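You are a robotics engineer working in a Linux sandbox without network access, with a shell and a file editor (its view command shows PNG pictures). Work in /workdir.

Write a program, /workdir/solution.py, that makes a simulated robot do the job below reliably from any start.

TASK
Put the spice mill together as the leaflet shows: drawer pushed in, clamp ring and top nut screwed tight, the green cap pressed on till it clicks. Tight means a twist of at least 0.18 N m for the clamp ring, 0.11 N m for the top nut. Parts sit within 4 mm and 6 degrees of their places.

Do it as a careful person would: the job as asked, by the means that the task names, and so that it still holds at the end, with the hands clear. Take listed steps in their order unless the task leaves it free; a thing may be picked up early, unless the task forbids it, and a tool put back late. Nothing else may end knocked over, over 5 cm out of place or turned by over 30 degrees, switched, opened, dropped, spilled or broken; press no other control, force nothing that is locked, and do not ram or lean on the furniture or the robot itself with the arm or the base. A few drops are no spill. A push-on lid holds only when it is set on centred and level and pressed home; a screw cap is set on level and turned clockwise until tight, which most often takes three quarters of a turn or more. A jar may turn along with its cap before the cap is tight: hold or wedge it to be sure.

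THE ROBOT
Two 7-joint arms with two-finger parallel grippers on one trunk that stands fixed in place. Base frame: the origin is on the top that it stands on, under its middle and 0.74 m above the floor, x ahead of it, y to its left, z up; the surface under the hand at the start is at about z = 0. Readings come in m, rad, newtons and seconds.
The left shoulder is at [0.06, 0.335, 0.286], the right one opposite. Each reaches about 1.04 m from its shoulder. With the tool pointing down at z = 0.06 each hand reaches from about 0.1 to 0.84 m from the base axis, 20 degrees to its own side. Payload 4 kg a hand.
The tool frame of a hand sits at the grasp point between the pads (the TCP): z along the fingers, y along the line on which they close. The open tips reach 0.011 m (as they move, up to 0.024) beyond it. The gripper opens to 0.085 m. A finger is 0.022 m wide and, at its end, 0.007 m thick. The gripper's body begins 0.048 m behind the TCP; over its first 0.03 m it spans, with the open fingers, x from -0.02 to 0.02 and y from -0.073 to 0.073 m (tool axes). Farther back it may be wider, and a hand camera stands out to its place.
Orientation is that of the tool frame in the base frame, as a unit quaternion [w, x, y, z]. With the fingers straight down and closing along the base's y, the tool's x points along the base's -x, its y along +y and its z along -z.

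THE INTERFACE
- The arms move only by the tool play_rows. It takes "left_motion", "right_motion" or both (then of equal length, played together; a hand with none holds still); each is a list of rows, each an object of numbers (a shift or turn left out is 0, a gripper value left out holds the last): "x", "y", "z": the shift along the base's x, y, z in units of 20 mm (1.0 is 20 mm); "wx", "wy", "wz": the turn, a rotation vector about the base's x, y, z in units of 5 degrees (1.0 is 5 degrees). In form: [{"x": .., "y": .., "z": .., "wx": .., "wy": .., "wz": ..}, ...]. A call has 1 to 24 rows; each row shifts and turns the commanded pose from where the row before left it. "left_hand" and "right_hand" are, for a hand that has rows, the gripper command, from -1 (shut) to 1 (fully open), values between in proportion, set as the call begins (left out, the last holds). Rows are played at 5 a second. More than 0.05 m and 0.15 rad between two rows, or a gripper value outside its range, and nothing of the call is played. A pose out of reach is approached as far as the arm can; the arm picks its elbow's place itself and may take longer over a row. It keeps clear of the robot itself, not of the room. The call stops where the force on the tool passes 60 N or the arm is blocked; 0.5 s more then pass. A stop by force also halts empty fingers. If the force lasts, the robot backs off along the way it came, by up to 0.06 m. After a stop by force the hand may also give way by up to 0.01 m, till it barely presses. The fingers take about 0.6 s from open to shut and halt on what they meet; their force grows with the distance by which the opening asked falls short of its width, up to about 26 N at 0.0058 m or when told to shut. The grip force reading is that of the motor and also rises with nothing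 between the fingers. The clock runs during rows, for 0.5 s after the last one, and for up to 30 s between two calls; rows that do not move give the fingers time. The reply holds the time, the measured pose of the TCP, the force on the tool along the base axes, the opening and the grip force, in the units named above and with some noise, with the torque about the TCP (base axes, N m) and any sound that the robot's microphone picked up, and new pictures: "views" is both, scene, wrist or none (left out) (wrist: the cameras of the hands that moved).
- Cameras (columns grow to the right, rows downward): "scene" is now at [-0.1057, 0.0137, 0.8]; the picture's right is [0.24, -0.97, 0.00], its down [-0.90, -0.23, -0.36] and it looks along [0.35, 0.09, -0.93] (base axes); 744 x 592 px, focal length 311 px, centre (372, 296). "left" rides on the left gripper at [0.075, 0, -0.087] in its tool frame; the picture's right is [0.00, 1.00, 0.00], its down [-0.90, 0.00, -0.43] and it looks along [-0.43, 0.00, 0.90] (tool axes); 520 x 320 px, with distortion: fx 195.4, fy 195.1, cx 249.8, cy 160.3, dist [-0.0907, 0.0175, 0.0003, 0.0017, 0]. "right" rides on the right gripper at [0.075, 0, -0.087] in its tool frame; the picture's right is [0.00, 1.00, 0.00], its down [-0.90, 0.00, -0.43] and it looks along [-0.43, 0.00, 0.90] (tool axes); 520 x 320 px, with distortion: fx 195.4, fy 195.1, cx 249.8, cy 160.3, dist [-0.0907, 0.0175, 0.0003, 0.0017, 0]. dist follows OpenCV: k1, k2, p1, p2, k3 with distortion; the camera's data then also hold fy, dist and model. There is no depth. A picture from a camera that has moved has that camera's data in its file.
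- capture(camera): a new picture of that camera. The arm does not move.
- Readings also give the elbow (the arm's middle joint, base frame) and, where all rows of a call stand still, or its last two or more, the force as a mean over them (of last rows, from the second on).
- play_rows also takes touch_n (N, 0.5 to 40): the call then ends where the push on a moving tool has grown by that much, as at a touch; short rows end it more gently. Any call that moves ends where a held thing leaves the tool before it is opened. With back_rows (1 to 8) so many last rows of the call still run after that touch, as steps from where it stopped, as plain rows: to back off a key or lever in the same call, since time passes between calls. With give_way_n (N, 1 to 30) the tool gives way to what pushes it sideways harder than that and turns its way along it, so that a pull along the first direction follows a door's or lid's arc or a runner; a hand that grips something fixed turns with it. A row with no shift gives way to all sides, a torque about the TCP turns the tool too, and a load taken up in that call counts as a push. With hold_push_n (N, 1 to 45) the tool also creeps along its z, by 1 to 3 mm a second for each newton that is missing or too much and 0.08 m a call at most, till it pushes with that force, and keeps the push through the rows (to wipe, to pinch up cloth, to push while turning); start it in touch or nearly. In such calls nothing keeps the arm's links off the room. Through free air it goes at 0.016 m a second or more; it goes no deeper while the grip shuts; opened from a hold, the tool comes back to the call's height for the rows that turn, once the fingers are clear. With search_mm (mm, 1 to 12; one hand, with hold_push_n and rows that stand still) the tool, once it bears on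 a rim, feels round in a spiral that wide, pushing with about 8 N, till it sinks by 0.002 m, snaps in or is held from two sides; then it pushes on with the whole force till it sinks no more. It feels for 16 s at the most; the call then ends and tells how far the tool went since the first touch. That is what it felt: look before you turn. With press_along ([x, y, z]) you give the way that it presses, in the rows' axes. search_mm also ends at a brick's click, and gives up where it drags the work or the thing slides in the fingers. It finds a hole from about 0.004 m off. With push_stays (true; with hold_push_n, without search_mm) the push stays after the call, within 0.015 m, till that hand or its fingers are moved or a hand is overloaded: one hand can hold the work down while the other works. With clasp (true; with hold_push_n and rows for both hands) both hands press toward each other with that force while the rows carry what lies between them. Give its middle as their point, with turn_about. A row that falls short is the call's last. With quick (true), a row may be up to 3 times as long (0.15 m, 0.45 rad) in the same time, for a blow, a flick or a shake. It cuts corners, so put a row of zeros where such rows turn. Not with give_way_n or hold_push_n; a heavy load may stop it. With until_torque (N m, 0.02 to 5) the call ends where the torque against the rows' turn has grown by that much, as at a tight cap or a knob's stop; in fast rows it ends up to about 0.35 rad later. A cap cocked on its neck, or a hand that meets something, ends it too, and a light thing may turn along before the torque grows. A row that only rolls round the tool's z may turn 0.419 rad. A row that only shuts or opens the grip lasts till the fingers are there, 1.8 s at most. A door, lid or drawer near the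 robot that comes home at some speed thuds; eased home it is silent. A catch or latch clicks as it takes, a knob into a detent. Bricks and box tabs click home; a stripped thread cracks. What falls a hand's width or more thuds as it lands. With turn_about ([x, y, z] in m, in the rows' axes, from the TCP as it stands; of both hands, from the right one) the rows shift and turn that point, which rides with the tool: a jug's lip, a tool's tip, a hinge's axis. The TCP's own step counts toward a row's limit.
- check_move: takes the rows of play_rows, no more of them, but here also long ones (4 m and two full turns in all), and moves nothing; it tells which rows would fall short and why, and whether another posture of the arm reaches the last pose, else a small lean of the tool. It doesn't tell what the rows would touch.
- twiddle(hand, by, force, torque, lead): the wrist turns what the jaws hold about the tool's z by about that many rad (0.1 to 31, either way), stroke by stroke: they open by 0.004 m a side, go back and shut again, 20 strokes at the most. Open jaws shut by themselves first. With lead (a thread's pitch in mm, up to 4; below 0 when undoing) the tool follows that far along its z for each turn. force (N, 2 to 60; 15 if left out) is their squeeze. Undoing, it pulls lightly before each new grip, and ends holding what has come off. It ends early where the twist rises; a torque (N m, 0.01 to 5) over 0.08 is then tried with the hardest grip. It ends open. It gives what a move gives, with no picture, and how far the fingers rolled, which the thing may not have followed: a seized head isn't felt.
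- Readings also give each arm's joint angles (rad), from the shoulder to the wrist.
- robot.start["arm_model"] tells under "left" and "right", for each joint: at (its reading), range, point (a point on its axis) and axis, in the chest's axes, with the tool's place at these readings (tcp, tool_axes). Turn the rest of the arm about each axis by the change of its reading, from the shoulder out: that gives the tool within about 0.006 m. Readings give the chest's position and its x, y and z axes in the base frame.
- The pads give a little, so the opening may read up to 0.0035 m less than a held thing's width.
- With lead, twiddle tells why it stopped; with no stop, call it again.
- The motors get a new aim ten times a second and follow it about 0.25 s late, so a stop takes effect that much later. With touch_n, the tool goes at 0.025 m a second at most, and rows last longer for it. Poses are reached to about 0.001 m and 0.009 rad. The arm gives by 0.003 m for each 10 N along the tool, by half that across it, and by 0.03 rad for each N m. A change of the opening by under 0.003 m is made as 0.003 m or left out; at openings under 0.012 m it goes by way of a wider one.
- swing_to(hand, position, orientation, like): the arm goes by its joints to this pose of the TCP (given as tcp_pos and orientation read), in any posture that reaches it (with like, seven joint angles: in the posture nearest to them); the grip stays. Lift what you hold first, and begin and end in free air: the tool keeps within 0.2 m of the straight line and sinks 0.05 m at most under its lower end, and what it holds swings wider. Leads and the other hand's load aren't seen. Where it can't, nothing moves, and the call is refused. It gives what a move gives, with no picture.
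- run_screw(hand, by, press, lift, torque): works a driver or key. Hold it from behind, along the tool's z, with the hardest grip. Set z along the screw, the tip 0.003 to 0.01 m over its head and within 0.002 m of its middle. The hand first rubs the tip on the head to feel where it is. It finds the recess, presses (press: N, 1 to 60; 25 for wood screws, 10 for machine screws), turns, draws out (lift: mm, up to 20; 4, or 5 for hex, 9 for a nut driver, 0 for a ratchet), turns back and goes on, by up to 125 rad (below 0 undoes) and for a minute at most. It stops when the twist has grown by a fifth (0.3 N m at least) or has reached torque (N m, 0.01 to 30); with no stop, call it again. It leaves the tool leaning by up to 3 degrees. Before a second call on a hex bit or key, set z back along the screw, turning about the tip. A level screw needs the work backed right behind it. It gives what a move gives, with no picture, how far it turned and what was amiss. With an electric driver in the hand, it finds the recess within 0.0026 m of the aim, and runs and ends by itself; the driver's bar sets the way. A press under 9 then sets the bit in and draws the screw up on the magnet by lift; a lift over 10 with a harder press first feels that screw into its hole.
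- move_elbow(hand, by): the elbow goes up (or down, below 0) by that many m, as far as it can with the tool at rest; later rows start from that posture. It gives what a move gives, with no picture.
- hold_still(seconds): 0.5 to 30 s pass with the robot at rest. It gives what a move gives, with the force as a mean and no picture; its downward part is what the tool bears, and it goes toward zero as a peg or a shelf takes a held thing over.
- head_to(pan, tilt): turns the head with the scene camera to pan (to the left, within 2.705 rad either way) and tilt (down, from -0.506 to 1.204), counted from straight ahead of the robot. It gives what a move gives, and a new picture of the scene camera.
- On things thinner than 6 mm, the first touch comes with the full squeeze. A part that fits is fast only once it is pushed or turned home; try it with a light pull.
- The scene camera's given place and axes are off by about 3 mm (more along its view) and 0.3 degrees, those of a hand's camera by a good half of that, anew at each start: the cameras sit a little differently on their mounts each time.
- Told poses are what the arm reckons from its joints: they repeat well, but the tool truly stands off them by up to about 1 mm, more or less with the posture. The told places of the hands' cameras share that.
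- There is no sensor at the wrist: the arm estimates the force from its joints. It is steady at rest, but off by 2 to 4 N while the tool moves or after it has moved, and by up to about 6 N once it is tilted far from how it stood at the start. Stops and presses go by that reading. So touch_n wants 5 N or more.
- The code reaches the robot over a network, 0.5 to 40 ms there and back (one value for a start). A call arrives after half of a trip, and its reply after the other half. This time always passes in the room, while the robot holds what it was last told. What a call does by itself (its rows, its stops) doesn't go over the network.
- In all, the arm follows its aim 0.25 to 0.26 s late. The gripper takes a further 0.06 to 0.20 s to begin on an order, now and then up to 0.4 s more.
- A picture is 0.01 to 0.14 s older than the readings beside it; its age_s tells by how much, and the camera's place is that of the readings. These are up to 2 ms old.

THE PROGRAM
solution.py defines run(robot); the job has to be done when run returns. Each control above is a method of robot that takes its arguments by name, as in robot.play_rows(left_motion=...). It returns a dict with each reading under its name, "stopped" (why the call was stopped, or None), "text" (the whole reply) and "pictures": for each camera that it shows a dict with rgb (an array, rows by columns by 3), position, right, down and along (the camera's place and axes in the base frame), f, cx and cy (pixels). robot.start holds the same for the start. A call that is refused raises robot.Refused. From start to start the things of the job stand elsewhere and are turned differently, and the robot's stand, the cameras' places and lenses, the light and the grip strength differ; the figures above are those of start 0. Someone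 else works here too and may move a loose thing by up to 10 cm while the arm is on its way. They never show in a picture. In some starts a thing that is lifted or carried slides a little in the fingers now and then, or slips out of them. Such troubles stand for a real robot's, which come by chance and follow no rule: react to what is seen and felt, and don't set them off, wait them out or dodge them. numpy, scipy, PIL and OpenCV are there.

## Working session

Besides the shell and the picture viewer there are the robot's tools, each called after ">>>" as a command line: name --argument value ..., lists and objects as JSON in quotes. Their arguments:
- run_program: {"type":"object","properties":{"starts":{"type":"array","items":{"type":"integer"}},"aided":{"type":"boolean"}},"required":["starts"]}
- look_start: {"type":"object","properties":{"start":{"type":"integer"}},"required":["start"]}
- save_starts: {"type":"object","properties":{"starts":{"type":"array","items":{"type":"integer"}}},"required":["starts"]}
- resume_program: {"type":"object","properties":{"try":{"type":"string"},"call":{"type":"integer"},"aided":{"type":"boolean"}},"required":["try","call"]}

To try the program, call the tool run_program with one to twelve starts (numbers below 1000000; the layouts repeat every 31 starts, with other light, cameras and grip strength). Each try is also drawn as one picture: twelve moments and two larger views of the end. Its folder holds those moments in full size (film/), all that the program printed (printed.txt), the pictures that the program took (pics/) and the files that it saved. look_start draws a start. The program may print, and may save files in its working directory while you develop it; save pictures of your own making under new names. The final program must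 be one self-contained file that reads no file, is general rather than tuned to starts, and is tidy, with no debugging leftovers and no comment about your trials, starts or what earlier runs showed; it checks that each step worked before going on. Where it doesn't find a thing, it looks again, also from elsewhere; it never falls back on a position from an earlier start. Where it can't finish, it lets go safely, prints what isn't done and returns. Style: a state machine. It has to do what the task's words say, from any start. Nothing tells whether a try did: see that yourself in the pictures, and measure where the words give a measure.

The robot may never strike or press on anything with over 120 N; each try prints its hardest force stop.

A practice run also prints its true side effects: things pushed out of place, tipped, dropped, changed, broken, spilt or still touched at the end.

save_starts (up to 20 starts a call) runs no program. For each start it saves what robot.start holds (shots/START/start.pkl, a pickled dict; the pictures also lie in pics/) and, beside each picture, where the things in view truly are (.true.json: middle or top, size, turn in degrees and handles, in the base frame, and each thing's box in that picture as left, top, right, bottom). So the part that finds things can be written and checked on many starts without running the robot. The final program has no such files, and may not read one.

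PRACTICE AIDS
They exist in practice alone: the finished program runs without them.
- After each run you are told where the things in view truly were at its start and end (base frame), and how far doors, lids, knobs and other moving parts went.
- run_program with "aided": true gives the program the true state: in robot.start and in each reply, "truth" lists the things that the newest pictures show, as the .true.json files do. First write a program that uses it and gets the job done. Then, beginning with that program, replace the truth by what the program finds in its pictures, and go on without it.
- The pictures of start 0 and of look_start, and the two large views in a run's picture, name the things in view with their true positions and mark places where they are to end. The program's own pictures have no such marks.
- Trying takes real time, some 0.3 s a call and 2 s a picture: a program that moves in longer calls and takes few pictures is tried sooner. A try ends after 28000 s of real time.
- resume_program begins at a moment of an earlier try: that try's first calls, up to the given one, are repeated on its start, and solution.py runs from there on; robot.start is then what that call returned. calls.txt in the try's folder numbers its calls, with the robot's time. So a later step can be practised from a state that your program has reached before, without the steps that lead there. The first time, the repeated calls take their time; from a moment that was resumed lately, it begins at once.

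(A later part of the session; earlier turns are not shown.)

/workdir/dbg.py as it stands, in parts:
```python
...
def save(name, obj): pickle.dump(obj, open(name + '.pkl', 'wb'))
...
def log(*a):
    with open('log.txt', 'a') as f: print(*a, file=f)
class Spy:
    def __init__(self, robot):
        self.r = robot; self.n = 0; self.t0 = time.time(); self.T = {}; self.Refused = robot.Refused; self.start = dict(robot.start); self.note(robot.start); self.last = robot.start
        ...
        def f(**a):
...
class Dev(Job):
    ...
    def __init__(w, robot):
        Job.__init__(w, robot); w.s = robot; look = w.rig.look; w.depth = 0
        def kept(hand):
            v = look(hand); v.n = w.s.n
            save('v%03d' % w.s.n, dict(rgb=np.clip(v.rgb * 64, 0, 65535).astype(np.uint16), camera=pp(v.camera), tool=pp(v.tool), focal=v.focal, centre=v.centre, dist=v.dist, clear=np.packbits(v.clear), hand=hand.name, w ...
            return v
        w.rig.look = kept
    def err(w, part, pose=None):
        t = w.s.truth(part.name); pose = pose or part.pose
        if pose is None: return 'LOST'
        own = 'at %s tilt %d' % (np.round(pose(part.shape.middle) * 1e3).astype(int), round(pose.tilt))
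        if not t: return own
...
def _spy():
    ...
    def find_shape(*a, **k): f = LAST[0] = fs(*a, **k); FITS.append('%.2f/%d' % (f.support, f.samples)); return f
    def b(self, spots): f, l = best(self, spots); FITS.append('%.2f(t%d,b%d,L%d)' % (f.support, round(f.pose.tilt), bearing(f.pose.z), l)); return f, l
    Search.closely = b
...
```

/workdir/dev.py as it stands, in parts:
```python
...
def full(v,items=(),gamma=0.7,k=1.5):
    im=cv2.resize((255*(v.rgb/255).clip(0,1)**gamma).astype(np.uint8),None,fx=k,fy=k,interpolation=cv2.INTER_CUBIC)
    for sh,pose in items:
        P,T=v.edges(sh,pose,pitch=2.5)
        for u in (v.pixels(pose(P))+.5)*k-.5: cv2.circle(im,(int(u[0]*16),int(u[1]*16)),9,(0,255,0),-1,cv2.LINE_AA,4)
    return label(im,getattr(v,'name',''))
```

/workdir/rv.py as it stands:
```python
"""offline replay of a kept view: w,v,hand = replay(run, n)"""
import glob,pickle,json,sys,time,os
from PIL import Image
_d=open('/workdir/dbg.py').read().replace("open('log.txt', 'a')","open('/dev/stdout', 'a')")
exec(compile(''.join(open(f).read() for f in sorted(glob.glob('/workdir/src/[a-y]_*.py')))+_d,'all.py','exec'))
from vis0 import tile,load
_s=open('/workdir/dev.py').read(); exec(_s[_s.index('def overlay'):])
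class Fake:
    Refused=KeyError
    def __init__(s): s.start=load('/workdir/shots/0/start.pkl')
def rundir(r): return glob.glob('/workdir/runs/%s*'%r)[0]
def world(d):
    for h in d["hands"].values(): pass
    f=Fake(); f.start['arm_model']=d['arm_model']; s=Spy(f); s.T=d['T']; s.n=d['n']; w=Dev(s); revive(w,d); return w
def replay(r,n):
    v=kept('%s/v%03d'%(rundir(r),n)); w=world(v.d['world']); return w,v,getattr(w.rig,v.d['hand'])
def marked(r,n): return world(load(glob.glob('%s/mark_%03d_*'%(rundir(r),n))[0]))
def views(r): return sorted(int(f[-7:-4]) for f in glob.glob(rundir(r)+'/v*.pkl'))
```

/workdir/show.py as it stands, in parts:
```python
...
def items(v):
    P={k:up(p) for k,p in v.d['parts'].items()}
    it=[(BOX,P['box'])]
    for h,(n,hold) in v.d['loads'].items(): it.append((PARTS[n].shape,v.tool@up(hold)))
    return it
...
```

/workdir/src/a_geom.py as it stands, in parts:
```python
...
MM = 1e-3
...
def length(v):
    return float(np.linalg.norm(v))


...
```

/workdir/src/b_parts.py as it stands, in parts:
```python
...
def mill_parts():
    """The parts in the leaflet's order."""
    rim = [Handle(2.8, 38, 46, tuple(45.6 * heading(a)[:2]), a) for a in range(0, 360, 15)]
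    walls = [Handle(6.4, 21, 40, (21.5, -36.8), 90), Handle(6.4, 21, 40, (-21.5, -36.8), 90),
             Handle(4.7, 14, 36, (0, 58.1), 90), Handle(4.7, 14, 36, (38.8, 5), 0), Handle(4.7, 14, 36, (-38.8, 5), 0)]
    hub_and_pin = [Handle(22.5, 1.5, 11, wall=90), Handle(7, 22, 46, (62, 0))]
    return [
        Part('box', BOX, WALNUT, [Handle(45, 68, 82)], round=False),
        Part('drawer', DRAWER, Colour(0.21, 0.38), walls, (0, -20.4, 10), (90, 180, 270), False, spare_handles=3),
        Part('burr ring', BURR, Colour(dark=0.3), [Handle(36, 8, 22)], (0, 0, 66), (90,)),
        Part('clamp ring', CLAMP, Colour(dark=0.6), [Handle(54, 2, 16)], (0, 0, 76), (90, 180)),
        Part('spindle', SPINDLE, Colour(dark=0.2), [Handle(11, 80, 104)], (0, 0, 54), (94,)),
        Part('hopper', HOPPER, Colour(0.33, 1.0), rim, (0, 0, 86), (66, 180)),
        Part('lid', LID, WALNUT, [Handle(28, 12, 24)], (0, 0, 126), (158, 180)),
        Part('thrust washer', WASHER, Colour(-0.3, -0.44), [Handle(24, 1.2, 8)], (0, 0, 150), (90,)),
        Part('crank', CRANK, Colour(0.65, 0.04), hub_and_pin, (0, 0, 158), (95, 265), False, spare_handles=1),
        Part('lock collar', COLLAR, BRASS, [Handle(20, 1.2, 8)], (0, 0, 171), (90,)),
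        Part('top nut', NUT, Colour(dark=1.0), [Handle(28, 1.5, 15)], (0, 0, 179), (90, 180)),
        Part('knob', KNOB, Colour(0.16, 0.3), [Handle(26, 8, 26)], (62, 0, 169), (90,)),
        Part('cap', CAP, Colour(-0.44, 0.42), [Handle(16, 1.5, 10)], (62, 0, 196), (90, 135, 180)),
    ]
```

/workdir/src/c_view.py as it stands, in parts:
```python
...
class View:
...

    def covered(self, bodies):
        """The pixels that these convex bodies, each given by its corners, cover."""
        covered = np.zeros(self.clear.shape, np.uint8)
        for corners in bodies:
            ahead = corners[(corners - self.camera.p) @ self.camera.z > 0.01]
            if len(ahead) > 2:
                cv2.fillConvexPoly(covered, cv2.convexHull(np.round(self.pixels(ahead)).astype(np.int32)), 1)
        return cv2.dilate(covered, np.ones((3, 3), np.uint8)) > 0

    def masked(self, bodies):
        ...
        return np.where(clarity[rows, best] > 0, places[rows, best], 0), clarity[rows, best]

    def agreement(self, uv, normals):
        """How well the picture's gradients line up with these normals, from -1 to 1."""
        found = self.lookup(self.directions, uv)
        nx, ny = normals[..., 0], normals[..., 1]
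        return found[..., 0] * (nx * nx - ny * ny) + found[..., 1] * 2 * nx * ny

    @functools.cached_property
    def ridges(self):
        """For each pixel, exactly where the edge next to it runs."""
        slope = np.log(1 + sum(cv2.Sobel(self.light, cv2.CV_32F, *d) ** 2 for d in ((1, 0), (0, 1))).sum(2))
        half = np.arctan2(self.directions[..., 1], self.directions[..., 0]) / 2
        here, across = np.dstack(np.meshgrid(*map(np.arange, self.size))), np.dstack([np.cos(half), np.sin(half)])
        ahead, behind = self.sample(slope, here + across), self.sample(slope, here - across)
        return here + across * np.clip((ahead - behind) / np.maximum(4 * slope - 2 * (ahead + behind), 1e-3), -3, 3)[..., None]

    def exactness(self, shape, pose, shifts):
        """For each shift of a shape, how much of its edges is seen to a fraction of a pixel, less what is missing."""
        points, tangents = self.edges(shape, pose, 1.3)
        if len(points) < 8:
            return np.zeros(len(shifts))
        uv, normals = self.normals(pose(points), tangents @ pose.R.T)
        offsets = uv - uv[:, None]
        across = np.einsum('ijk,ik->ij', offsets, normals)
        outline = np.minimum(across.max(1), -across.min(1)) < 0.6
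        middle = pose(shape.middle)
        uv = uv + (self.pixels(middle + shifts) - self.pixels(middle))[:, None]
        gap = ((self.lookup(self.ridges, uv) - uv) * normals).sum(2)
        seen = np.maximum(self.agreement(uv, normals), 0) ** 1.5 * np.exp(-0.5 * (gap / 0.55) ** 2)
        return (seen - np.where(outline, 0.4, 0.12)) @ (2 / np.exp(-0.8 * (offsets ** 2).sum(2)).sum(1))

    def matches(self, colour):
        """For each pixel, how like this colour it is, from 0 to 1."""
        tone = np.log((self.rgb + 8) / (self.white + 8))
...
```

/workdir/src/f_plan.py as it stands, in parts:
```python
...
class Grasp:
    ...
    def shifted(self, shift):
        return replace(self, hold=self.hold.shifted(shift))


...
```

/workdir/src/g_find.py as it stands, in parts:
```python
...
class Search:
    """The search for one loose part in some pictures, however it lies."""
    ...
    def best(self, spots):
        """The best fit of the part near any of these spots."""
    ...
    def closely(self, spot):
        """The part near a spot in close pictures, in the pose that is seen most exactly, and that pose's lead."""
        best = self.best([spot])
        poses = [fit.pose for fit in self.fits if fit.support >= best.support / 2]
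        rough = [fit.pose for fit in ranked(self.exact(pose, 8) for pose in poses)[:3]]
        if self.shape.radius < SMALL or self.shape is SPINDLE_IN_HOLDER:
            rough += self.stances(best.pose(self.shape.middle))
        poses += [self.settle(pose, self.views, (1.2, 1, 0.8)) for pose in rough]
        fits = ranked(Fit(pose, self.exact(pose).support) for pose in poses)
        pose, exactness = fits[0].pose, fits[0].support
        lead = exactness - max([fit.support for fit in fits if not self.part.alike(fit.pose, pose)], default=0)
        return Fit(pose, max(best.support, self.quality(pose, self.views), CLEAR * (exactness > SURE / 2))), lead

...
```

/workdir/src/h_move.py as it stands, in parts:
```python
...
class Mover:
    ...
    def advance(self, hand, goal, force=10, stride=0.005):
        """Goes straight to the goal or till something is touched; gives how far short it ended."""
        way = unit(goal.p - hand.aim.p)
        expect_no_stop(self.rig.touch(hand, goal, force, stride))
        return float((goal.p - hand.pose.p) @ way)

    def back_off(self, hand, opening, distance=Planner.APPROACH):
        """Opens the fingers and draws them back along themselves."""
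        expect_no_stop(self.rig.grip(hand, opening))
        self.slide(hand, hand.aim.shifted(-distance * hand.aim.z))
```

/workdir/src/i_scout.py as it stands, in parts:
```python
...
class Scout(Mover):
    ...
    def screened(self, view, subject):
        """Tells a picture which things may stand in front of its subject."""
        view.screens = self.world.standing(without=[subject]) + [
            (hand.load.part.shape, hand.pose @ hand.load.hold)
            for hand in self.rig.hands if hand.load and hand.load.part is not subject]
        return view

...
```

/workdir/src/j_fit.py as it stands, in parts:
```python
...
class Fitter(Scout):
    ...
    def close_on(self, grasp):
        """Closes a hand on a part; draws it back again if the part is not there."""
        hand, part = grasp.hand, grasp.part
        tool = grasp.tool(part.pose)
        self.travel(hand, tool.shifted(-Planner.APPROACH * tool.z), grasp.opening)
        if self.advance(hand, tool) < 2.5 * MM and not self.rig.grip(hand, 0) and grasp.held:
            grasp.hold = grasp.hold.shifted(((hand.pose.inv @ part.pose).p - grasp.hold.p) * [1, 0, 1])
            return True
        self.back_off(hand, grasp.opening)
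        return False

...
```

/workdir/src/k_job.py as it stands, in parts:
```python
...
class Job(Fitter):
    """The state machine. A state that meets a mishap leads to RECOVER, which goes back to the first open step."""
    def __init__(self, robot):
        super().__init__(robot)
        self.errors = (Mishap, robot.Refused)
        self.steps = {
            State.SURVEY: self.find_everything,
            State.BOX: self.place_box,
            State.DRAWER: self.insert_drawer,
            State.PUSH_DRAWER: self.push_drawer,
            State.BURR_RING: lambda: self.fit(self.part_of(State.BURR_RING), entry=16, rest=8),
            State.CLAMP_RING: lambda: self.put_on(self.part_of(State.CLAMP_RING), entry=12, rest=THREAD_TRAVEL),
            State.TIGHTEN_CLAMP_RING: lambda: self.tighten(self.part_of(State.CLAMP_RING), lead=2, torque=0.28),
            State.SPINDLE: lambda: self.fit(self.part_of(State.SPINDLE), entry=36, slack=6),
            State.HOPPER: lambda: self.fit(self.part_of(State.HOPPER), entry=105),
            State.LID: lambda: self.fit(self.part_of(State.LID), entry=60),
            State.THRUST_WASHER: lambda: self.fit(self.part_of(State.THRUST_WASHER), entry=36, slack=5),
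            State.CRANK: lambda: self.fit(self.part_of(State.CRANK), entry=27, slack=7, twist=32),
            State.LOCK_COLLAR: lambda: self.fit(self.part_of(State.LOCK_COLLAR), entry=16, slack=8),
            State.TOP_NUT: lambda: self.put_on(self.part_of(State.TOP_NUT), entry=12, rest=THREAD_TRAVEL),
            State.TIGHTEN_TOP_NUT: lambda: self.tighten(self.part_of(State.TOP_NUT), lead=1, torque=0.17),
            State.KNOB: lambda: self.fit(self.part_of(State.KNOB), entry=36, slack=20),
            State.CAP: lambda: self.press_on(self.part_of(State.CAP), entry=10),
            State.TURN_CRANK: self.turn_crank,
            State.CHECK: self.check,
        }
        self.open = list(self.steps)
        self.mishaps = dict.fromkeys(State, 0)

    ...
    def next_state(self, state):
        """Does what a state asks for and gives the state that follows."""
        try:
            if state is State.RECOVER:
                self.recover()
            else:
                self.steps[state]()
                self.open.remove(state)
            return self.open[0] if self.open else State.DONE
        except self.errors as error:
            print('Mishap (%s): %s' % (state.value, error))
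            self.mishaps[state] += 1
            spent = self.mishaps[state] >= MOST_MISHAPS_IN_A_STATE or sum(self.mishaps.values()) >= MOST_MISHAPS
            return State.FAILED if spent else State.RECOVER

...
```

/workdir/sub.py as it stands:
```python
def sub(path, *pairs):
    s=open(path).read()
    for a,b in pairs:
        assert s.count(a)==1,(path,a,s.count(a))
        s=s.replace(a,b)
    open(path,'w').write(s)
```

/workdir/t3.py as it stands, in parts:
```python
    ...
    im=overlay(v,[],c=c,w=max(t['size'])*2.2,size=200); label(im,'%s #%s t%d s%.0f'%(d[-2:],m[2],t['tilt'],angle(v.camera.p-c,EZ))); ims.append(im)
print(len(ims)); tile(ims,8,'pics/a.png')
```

```bash
cd /workdir; cat sub.py; cat tc.py tsv.py both; cat > t.py <<'E'
from sub import sub
sub('src/c_view.py',
('''    def covered(self, bodies):
        """The pixels that these convex bodies, each given by its corners, cover."""
        covered = np.zeros(self.clear.shape, np.uint8)
        for corners in bodies:
            ahead = corners[(corners - self.camera.p) @ self.camera.z > 0.01]
            if len(ahead) > 2:
                cv2.fillConvexPoly(covered, cv2.convexHull(np.round(self.pixels(ahead)).astype(np.int32)), 1)
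        return cv2.dilate(covered, np.ones((3, 3), np.uint8)) > 0
''','''    @functools.cached_property
    def unbent(self):
        """For each pixel, its place in a picture twice as large that a lens without distortion would give."""
        pixels = np.dstack(np.meshgrid(*map(np.arange, self.size)))
        bent = np.float32((pixels - self.centre) / self.focal)
        rays = cv2.undistortPoints(bent.reshape(-1, 1, 2), np.eye(3), self.dist).reshape(bent.shape)
        return np.float32(rays * self.focal + self.size)

    def covered(self, bodies):
        """The pixels that these convex bodies, each given by its corners, cover."""
        covered = np.zeros(2 * self.size[::-1], np.uint8)
        for corners in bodies:
            local = (corners - self.camera.p) @ self.camera.R
            ahead = local[local[:, 2] > 0.01]
            if len(ahead) > 2:
                outline = np.round(ahead[:, :2] / ahead[:, 2:] * self.focal + self.size).astype(np.int32)
                cv2.fillConvexPoly(covered, cv2.convexHull(outline), 1)
        return cv2.dilate(cv2.remap(covered, self.unbent, None, cv2.INTER_NEAREST), np.ones((3, 3), np.uint8)) > 0
'''))
sub('src/g_find.py',
('''        best = self.best([spot])
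        poses = [fit''','''        best = self.best([spot])
        if best.pose is None:
            return best, 0.0
        poses = [fit'''))
sub('src/h_move.py',
('''    def back_off(''','''    def reach(self, hand, goal):
        """Advances to the goal and makes up for it where the arm sags short; False if something is in the way."""
        unloaded = hand.force
        short = self.advance(hand, goal)
        if 1.5 * MM < short < 5 * MM and length(hand.force - unloaded) < 4:
            short = self.advance(hand, goal.shifted(short * goal.z)) - short
        return short < 2.5 * MM

    def back_off('''))
sub('src/j_fit.py',
('if self.advance(hand, tool) < 2.5 * MM and not','if self.reach(hand, tool) and not'))
E
python3 t.py
sed -i "s/def b(self, spots): f, l = best(self, spots); FITS.append('%.2f(t%d,b%d,L%d)' % (f.support, round(f.pose.tilt), bearing(f.pose.z), l)); return f, l/def b(self, spots): f, l = best(self, spots); FITS.append('%.2f(t%d,b%d,L%d)' % (f.support, round(f.pose.tilt), bearing(f.pose.z), l) if f.pose else 'none'); return f, l/" dbg.py
cat > t.py <<'E'
from rv import *
w,v,h=replay('037_start17',261)
p=w.world.parts['thrust washer']
v=w.screened(v,p)
t=time.time(); v.unbent; print(time.time()-t)
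t=time.time(); S=Search(w.world,p,[v]); print(time.time()-t)
im=full(v,[(p.shape,p.pose)],k=2)
im[cv2.resize(S.views[0].clear.astype(np.uint8),None,fx=2,fy=2,interpolation=0)==0,0]=255
Image.fromarray(im).save('pics/a.png')
print(S.closely(p.middle))
E
python3 t.py
```

```text
def sub(path, *pairs):
    s=open(path).read()
    for a,b in pairs:
        assert s.count(a)==1,(path,a,s.count(a))
        s=s.replace(a,b)
    open(path,'w').write(s)
from ds import *
import rv
names=sys.argv[1].split(',')
cs=[c for c in load('cases.pkl') if c['part'] in names]; ims=[]
for c in cs:
    w,p,vs=setup(c); S=Search(w.world,p,vs); t=time.time(); f,lead=S.closely(level(c['centre'])+[.0017,-.0015,0]); old=max(S.fits,key=lambda f:f.support)
    def same(a,b):
        if p.round: return angle(a.z,b.z)<20 or (p.reversible and angle(a.z,b.z)>160)
        return length(turn_between(a.R,b.R))<0.3 or p.name=='box'
    def ok(pose):
        tl=pose.tilt; e=length(pose(p.shape.middle)-c['centre'])
        return (abs(tl-c['tilt'])<8 or p.reversible and abs(180-tl-c['tilt'])<8) and e<4*MM and (p.round or p.name=='box' or abs(wrap(pose.yaw-c['yaw']))<5)
    print(c['run'][:3],c['run'][9:],p.name,c['ns'],'true',c['tilt'],'| best %.0f t%.0f b%.0f'%(S.exact(f.pose).support,f.pose.tilt,bearing(f.pose.z)),np.round((f.pose(p.shape.middle)-c['centre'])*1e3,1),'| lead %.0f'%lead,'| q%.2f'%f.support,'%.0fs'%(time.time()-t),'' if ok(old.pose) else 'oldwrong','' if ok(f.pose) else 'WRONG',flush=True)
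    ims+=[label(overlay(v,[(p.shape,f.pose)],w=p.shape.radius*2.8,size=200,col=(255,0,0)),'%d t%d'%(n,c['tilt'])) for v,n in zip(vs,c['ns'])]
tile(ims,8,'pics/%s.png'%names[0][:3])
"""production survey on kept pictures -> worlds/S.pkl"""
from rv import *
def TR(s):
    T={}
    for c in ['scene','left','right']:
        for t in json.load(open(f'shots/{s%31}/pics/000_{c}.true.json'))['things']: T[t['name']]=t
    return T
def data(s):
    vs=[]
    if s<31:
        T=TR(s)
        for h in('left','right'):
            for k in range(4):
                p,o=load(f'runs/008_start{s}/sv{k}{h}.pkl'); v=View(p); v.hand=h
                tool=Pose(o[h+'_tcp_pos'],told_camera(p).R@MOUNT.R.T); v.tool=tool
                v=v.masked([tool(b.corners) for b in gripper(.085).solids if b.span[2,1]>-0.065]); vs.append(v)
                for t in o.get('truth') or []: T[t['name']]=t
        return vs,View(load(f'runs/008_start{s}/scene.pkl')[0]),T
    d=glob.glob(f'runs/*_start{s}/T0.pkl')[0][:-7]
    for h in('left','right'):
        for k in range(5): v=kept(f'{d}/sv{k}{h}'); v.hand=h; vs.append(v)
    return vs,kept(d+'/scene'),load(d+'/T0.pkl')
if __name__=='__main__':
  for s in eval(sys.argv[1]):
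    vs,sc,T=data(s); sp=Spy(Fake()); sp.T=T; w=Dev(sp); W=w.world; t0=time.time()
    for h in w.rig.hands: h.pose=h.aim=h.rest
    w.rig.overview=lambda pan: sc
    w.find_room()
    for h in w.rig.hands:
        own=[v for v in vs if v.hand==h.name]; h.white=board_white(own,W.board)
        for v in own: v.white=h.white
    n=[0]
    def scan(): n[0]+=1; return vs if n[0]==1 else []
    w.scan=scan; Job.survey(w); o=[]
    for p in W.parts.values():
        t=sp.truth(p.name)
        if p.pose is None or not t or length(p.middle-t['centre'])>0.006 or abs(p.pose.tilt-t['tilt'])>6: o.append(p.name+' '+w.err(p))
    print(s,'%.0fs'%(time.time()-t0),'; '.join(o),flush=True); save('worlds/%d'%s,snapshot(w))
#!/bin/sh
export OMP_NUM_THREADS=1 OPENBLAS_NUM_THREADS=1
python3 $1 "$2" > /tmp/o1 2>&1 & python3 $1 "$3" > /tmp/o2 2>&1; wait; cat /tmp/o1 /tmp/o2
0.017652273178100586
0.016748666763305664
(Fit(pose=<rv.Pose object at 0x7fbbd372fc50>, support=np.float64(0.5945965605218575), samples=0), np.float64(57.02719585248823))
```

View /workdir/pics/a.png

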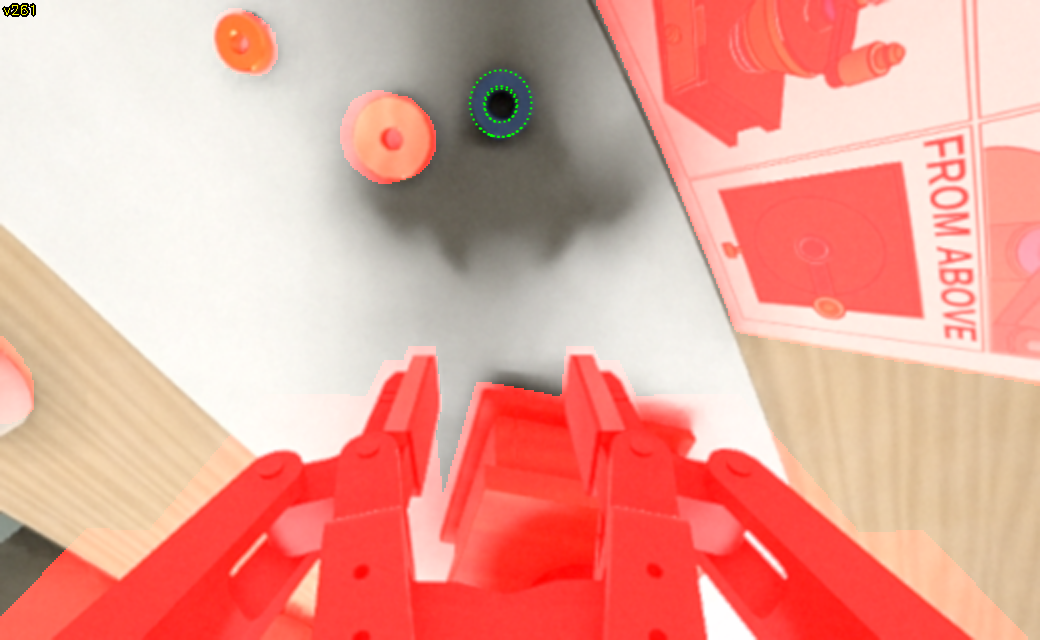

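```bash
cd /workdir; cat > t.py <<'E'
from sub import sub
sub('src/k_job.py',
('''        self.errors = (Mishap, robot.Refused)
''',''),
('''        """Does what a state asks for and gives the state that follows."""''','''        """Does what a state asks for and gives the state that follows; any error counts as a mishap."""'''),
('''        except self.errors as error:
            print('Mishap''','''        except Exception as error:
            print('Mishap'''),
('''        except self.errors as error:
            print('The hands''','''        except Exception as error:
            print('The hands'''))
sub('dbg.py',
('''        Job.__init__(w, robot); w.s = robot;''','''        Job.__init__(w, robot)
        def traced(f):
            def g():
                try: f()
                except Exception as e:
                    if not isinstance(e, Mishap): log('  CRASH', traceback.format_exc())
                    raise
            return g
        w.steps = {k: traced(f) for k, f in w.steps.items()}; w.recover = traced(w.recover)
        w.s = robot;'''))
E
python3 t.py; ls runs/*/T0.pkl | head -20 | tr '\n' ' '; (time ./both tsv.py "[1,4,7,10]" "[2,5,8,13]") 2>&1 | tail -20
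```

```text
runs/028_start31/T0.pkl runs/028_start33/T0.pkl runs/028_start35/T0.pkl runs/028_start36/T0.pkl runs/028_start40/T0.pkl runs/028_start43/T0.pkl runs/028_start44/T0.pkl runs/028_start45/T0.pkl     def load(f): return pickle.load(open(f,'rb'))
                                    ~~~~^^^^^^^^
FileNotFoundError: [Errno 2] No such file or directory: 'runs/008_start4/sv0left.pkl'
2 35s 
5 73s 
Traceback (most recent call last):
  File "/workdir/tsv.py", line 25, in <module>
    vs,sc,T=data(s); sp=Spy(Fake()); sp.T=T; w=Dev(sp); W=w.world; t0=time.time()
            ~~~~^^^
  File "/workdir/tsv.py", line 14, in data
    p,o=load(f'runs/008_start{s}/sv{k}{h}.pkl'); v=View(p); v.hand=h
        ~~~~^^^^^^^^^^^^^^^^^^^^^^^^^^^^^^^^^^^
  File "/workdir/vis0.py", line 41, in load
    def load(f): return pickle.load(open(f,'rb'))
                                    ~~~~^^^^^^^^
FileNotFoundError: [Errno 2] No such file or directory: 'runs/008_start8/sv0left.pkl'

real	1m50.030s
user	2m18.751s
sys	0m1.954s
```

```bash
cd /workdir; ls -d runs/008*; (time ./both tsv.py "[31,35,43]" "[33,36,44]") 2>&1 | tail -20
```

```text
runs/008_start0
runs/008_start1
runs/008_start13
runs/008_start2
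runs/008_start5
runs/008_start7
31 45s cap at [ 170 -113    6] tilt 0/180 err [ 2.6 -0.2 -0.5]
35 153s 
43 46s cap at [ 137 -207    8] tilt 135/90 err [-3.5  0.3  0.1]
33 38s 
36 43s top nut at [189 -68   9] tilt 0/33 err [ 0.5  0.8 -6.5]
44 48s burr ring at [195 405  18] tilt 39/29 err [ 6.4 -0.   0.4]; cap at [ 160 -216    7] tilt 0/134 err [-3.3  0.4 -1.5]

real	4m4.978s
user	6m6.785s
sys	0m3.229s
```

```bash
cd /workdir; ./mk dev ""; python3 - <<'E'
from rv import *
w=marked('037_start17',259); print(len(w.steps), w.open[0])
E
```

```text
19 State.THRUST_WASHER
```

>>> run_program --starts '[18,19]'

```text
start 18: the program ran to its end; ended at 1245 s after 447 calls; force stops 0; side effects: none; picture: runs/038_start18/film.png
truly, at the start (base frame, m): spice mill box middle [0.175, 0.216, 0.05], turned 12.0 degrees; mill drawer middle [0.233, 0.506, 0.032], turned 148.0 degrees; burr ring middle [0.27, 0.39, 0.023], turned -90.0 degrees; mill spindle middle [0.39, 0.32, 0.078], turned -90.0 degrees; mill hopper middle [0.433, -0.008, 0.035], turned -171.0 degrees; hopper lid middle [0.387, -0.175, 0.024], turned -74.0 degrees; thrust washer middle [0.39, 0.176, 0.016], turned -18.0 degrees; mill crank middle [0.255, -0.038, 0.035], turned -92.0 degrees; lock collar middle [0.317, 0.377, 0.016], turned -103.0 degrees; crank knob middle [0.165, -0.059, 0.013], turned 95.0 degrees; clamp ring middle [0.314, 0.315, 0.02], turned -176.0 degrees; top nut middle [0.24, -0.298, 0.009], turned -157.0 degrees; knob cap middle [0.254, -0.211, 0.019], turned -58.0 degrees; spice mill leaflet middle [0.58, 0.36, 0.133], turned -90.0 degrees; white work board middle [0.34, 0.17, 0.012], turned -90.0 degrees; checked towel middle [0.325, 0.72, 0.024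], its own corners [[0.222, 0.807, 0.005], [0.299, 0.727, 0.001], [0.443, 0.728, 0.001], [0.359, 0.612, 0.002]], 16% lying open
truly, at the end (base frame, m): spice mill box middle [0.268, 0.153, 0.053], turned -65.0 degrees; mill drawer middle [0.249, 0.144, 0.042], turned -65.0 degrees; mill hopper middle [0.267, 0.153, 0.121], turned -80.0 degrees; hopper lid middle [0.268, 0.152, 0.15], turned -100.0 degrees; thrust washer middle [0.268, 0.152, 0.166], turned -61.0 degrees; mill crank middle [0.281, 0.123, 0.193], turned -66.0 degrees; crank knob middle [0.293, 0.095, 0.195], turned -21.0 degrees; clamp ring middle [0.268, 0.153, 0.096], turned -120.0 degrees; top nut middle [0.269, 0.151, 0.199], turned -67.0 degrees; knob cap middle [0.294, 0.094, 0.215], turned -142.0 degrees; checked towel middle [0.325, 0.72, 0.024], its own corners [[0.222, 0.807, 0.005], [0.299, 0.727, 0.001], [0.443, 0.728, 0.001], [0.359, 0.612, 0.002]], 16% lying open; yellow t-shirt middle [0.31, -0.397, 0.032], its own corners (two of the hem, then the upper outer ends) [[0.315, -0.476, 0.001], [0.306, -0.404, 0.001], [0.409, -0.348, 0.001], [0.234, -0.452, 0.001]], the middle of its top edge [0.333, -0.313, 0.005], 20% lying open
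DONE []

start 19: the program ran to its end; ended at 1044 s after 360 calls; force stops 0; side effects: none; picture: runs/038_start19/film.png
truly, at the start (base frame, m): spice mill box middle [0.269, 0.142, 0.053], turned -44.0 degrees; mill drawer middle [0.392, 0.517, 0.032], turned 164.0 degrees; burr ring middle [0.204, 0.4, 0.023], turned -5.0 degrees; mill spindle middle [0.39, 0.32, 0.078], turned -90.0 degrees; mill hopper middle [0.466, -0.015, 0.035], turned -111.0 degrees; hopper lid middle [0.381, -0.221, 0.024], turned -22.0 degrees; thrust washer middle [0.437, 0.361, 0.016], turned 57.0 degrees; mill crank middle [0.252, -0.096, 0.035], turned -33.0 degrees; lock collar middle [0.368, 0.393, 0.016], turned 23.0 degrees; crank knob middle [0.288, -0.219, 0.025], turned -101.0 degrees; clamp ring middle [0.203, 0.319, 0.02], turned 150.0 degrees; top nut middle [0.164, -0.064, 0.009], turned 106.0 degrees; knob cap middle [0.135, -0.168, 0.007], turned 114.0 degrees; spice mill leaflet middle [0.58, 0.36, 0.133], turned -90.0 degrees; white work board middle [0.34, 0.17, 0.012], turned -90.0 degrees; checked towel middle [0.325, 0.72, 0.024], its own corners [[0.222, 0.807, 0.005], [0.299, 0.727, 0.001], [0.443, 0.728, 0.001], [0.359, 0.612, 0.002]], 16% lying open
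truly, at the end (base frame, m): spice mill box middle [0.29, 0.063, 0.053], turned 158.0 degrees; mill drawer middle [0.297, 0.083, 0.042], turned 158.0 degrees; burr ring middle [0.29, 0.063, 0.089], turned 88.0 degrees; mill spindle middle [0.308, 0.169, 0.051], turned -171.0 degrees; mill hopper middle [0.466, -0.015, 0.035], turned -111.0 degrees; hopper lid middle [0.381, -0.221, 0.024], turned -22.0 degrees; thrust washer middle [0.437, 0.361, 0.016], turned 57.0 degrees; mill crank middle [0.252, -0.096, 0.035], turned -33.0 degrees; lock collar middle [0.368, 0.393, 0.016], turned 23.0 degrees; crank knob middle [0.288, -0.219, 0.025], turned -101.0 degrees; clamp ring middle [0.29, 0.063, 0.096], turned 91.0 degrees; top nut middle [0.164, -0.064, 0.009], turned 106.0 degrees; knob cap middle [0.135, -0.168, 0.007], turned 114.0 degrees; checked towel middle [0.325, 0.72, 0.024], its own corners [[0.222, 0.807, 0.005], [0.299, 0.727, 0.001], [0.443, 0.728, 0.001], [0.359, 0.612, 0.002]], 16% lying open; yellow t-shirt middle [0.31, -0.397, 0.032], its own corners (two of the hem, then the upper outer ends) [[0.315, -0.476, 0.001], [0.306, -0.404, 0.001], [0.409, -0.348, 0.001], [0.234, -0.452, 0.001]], the middle of its top edge [0.333, -0.313, 0.005], 20% lying open
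Mishap (put the spindle in): stopped in row 12 (left hand): the held thing left the tool; the commanded pose is now the measured one
Mishap (put the spindle in): the spindle is not where it was seen
Mishap (put the spindle in): no grasp gets at the spindle
Mishap (put the spindle in): no grasp gets at the spindle
Mishap (put the spindle in): the spindle is not to be seen
Not done: put the spindle in; put the hopper on; put the lid on; put the thrust washer on; put the crank on; put the lock collar on; set the top nut on; screw the top nut tight; put the knob on; press the cap on; turn the crank to its place; check the finished mill
FAILED []
```

```bash
cd /workdir; grep -v "mill True\|seated lid True" runs/038_start19/log.txt | cut -c1-230
```

```text
STATE SURVEY call 0 t 0.0 real 0
     box at [270 141  53] tilt 0
     drawer at [393 514  32] tilt 0
     burr ring at [205 398  23] tilt 0
     clamp ring at [204 318  20] tilt 0
     spindle at [392 318  77] tilt 0
     hopper at [463 -15  35] tilt 0
     lid at [ 378 -219   24] tilt 0
     thrust washer at [438 358  16] tilt 0
     crank at [250 -94  35] tilt 0
     lock collar at [369 391  16] tilt 0
     top nut at [163 -62   8] tilt 0
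     knob at [ 286 -217   25] tilt 0
     cap at [ 134 -166    6] tilt 0
STATE BOX call 25 t 47.3 real 138
  #29 t82 inspect box at [267 143  53] tilt 0 q 0.28(t0,b144,L133) 0.31(t0,b107,L277)
  #33 t90 front at [267 143  53] tilt 0
  #38 t107 close_on box left pitch 0 open 59 now 44.8 True
  #44 t119 set_down box [290.  67.  53.] tilt 0
  #52 t139 calib left [-2.3  1.3 -0.3] at [290  67  53] tilt 0
  #60 t162 calib right [-1.4  1.2 -2.3] at [290  66  53] tilt 0
STATE DRAWER call 60 t 162.8 real 331
  #66 t183 inspect drawer at [391 516  32] tilt 0 q 0.25(t0,b-132,L84) 0.27(t0,b-79,L242)
  #70 t197 close_on drawer left pitch 0 open 20 now 6.8 True
  #71 t197 hold drawer True seen [-0.4] change [-0.2  0.  -0. ] [ 0.1 -0.  -0.1] ['0.62/315'] at [390 516  32] tilt 0
  #74 t203 slide drawer kept [-0.1 -0.1 -0.1] [ 0.2 -0.1  0.2] ['0.67/312'] at [327 191 112] tilt 0
  #76 t205 slide drawer kept [-0.1 -0.1 -0.1] [ 0.2 -0.2  0.2] ['0.67/311'] at [325 193  45] tilt 0
STATE PUSH_DRAWER call 81 t 214.1 real 458
  #83 t216 seated drawer True ['0.58/270'] at [302 114  42] tilt 0
  #92 t227 seated drawer True ['0.65/142'] at [294  86  42] tilt 0
STATE BURR_RING call 92 t 227.5 real 494
  #97 t240 inspect burr ring at [203 401  23] tilt 0 q 0.23(t0,b-127,L59) 0.25(t0,b-134,L130)
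  #101 t257 close_on burr ring left pitch -30 open 50 now 35.6 True
  #106 t269 set_down burr ring [320. 247.  23.] tilt 0
  #110 t276 inspect burr ring at [320 248  23] tilt 0 q 0.28(t0,b-26,L52) 0.28(t0,b149,L182)
  #113 t282 close_on burr ring left pitch 0 open 50 now 35.6 True
  #114 t283 hold burr ring True seen [-0.8] change [-0.4 -0.  -0. ] [ 0. -0. -0.] ['0.57/136'] at [320 247  23] tilt 0
  #118 t291 slide burr ring kept [-0.  -0.1 -0.4] [-0.  0. -0.] ['0.59/136'] at [263  91 134] tilt 0
  #121 t296 feel_in True [-0.   0.  -0.9] F [-0.8  1.9  1.1]
  #126 t301 seated burr ring True ['0.64/123'] at [289  67  89] tilt 0
STATE CLAMP_RING call 126 t 301.1 real 661
  #130 t318 inspect clamp ring at [203 320  20] tilt 0 q 0.43(t0,b-160,L51) 0.33(t0,b-57,L136)
  #136 t352 close_on clamp ring right pitch 0 open 68 now 53.6 True
  #137 t353 hold clamp ring True seen [-0.8] change [-0.4  0.   0. ] [ 0. -0.  0.] ['0.51/264'] at [202 319  20] tilt 0
  #140 t357 slide clamp ring kept [-0.  -0.  -0.6] [ 0.  0. -0.] ['0.37/260'] at [272  35 137] tilt 0
  #143 t362 feel_in True [-0.8 -0.5 -0.3] F [0.3 0.5 1.4]
STATE TIGHTEN_CLAMP_RING call 143 t 362.0 real 779
  #146 t370 brace left [ 47.9 -88.2  60.3] [-0.2 -0.8 -0.5] F [ 0.8  1.1 -1.6]
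  #147 said: fingers rolled: 9.006 | strokes: 4
  #149 said: fingers rolled: 9.006 | strokes: 4
  #151 said: fingers rolled: 1.047 | strokes: 3 | stopped: the twist at the wrist rose to the torque asked for
  #153 said: fingers rolled: 0.0 | strokes: 2 | stopped: the twist at the wrist rose to the torque asked for
  #162 t498 seated clamp ring True ['0.60/148'] at [291  63  96] tilt 0
STATE SPINDLE call 162 t 498.7 real 1314
  #167 t515 inspect spindle at [389 322  78] tilt 0 q 0.33(t0,b-135,L46) 0.27(t0,b-145,L83)
  #170 t524 close_on spindle left pitch 0 open 25 now 10.8 True
  #171 t525 hold spindle True seen [1.4] change [ 0.4 -0.   0. ] [-0.  0. -0.] ['0.43/171'] at [388 322  78] tilt 0
  #173 said: heard: thud | stopped in row 12 (left hand): the held thing left the tool; the commanded pose is now the measured one
  RAISE stopped in row 12 (left hand): the held thing left the tool; the commanded pose is now the measured one
MISHAP in SPINDLE call 173
STATE RECOVER call 173 t 529.5 real 1388
     spindle at [315 188  20] tilt 94
     hopper at [465 -15  35] tilt 0
     lid at [ 380 -221   24] tilt 0
     thrust washer at [437 360  16] tilt 0
     crank at [251 -96  35] tilt 0
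     lock collar at [368 393  16] tilt 0
     top nut at [163 -64   9] tilt 0
     knob at [ 287 -219   25] tilt 0
     cap at [ 133 -167    7] tilt 0
STATE SPINDLE call 200 t 580.5 real 1513
  RAISE the spindle is not where it was seen
  #204 t607 inspect spindle LOST q 0.07(t94,b64,L1)
MISHAP in SPINDLE call 204
STATE RECOVER call 204 t 607.5 real 1559
     spindle at [323 202  78] tilt 0
     hopper at [465 -16  35] tilt 0
     lid at [ 380 -221   24] tilt 0
     thrust washer at [436 360  16] tilt 0
     crank at [251 -96  35] tilt 0
     lock collar at [368 393  16] tilt 0
     top nut at [163 -64   9] tilt 0
     knob at [ 287 -219   25] tilt 0
     cap at [ 134 -167    7] tilt 0
STATE SPINDLE call 255 t 740.6 real 1825
  #279 t816 inspect spindle at [302 168  20] tilt 94 q 0.23(t94,b-113,L26) 0.23(t94,b-108,L28) 0.23(t94,b-113,L15) 0.07(t93,b68,L7) 0.23(t94,b-114,L21) 0.08(t94,b60,L35) 0.23(t94,b-117,L49) 0.23(t94,b-121,L30)
  RAISE no grasp gets at the spindle
MISHAP in SPINDLE call 279
STATE RECOVER call 279 t 816.3 real 1977
     spindle at [316 188  20] tilt 94
     hopper at [465 -15  35] tilt 0
     lid at [ 380 -221   24] tilt 0
     thrust washer at [437 360  16] tilt 0
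     crank at [251 -96  35] tilt 0
     lock collar at [368 393  16] tilt 0
     top nut at [163 -64   9] tilt 0
     knob at [ 287 -219   25] tilt 0
     cap at [ 134 -168    7] tilt 0
STATE SPINDLE call 304 t 860.9 real 2081
  #308 t886 inspect spindle at [318 156  20] tilt 94 q 0.23(t94,b-98,L63) 0.23(t94,b-99,L49)
  RAISE no grasp gets at the spindle
MISHAP in SPINDLE call 308
STATE RECOVER call 308 t 886.4 real 2120
     spindle LOST
     hopper at [465 -15  35] tilt 0
     lid at [ 380 -221   24] tilt 0
     thrust washer at [436 361  16] tilt 0
     crank at [251 -97  35] tilt 0
     lock collar at [367 393  16] tilt 0
     top nut at [163 -64   9] tilt 0
     knob at [ 287 -219   25] tilt 0
     cap at [ 134 -168    7] tilt 0
STATE SPINDLE call 358 t 1007.1 real 2343
  RAISE the spindle is not to be seen
  #358 t1007 inspect spindle LOST q 
MISHAP in SPINDLE call 358
END FAILED [] t 1044.1 real 2393
```

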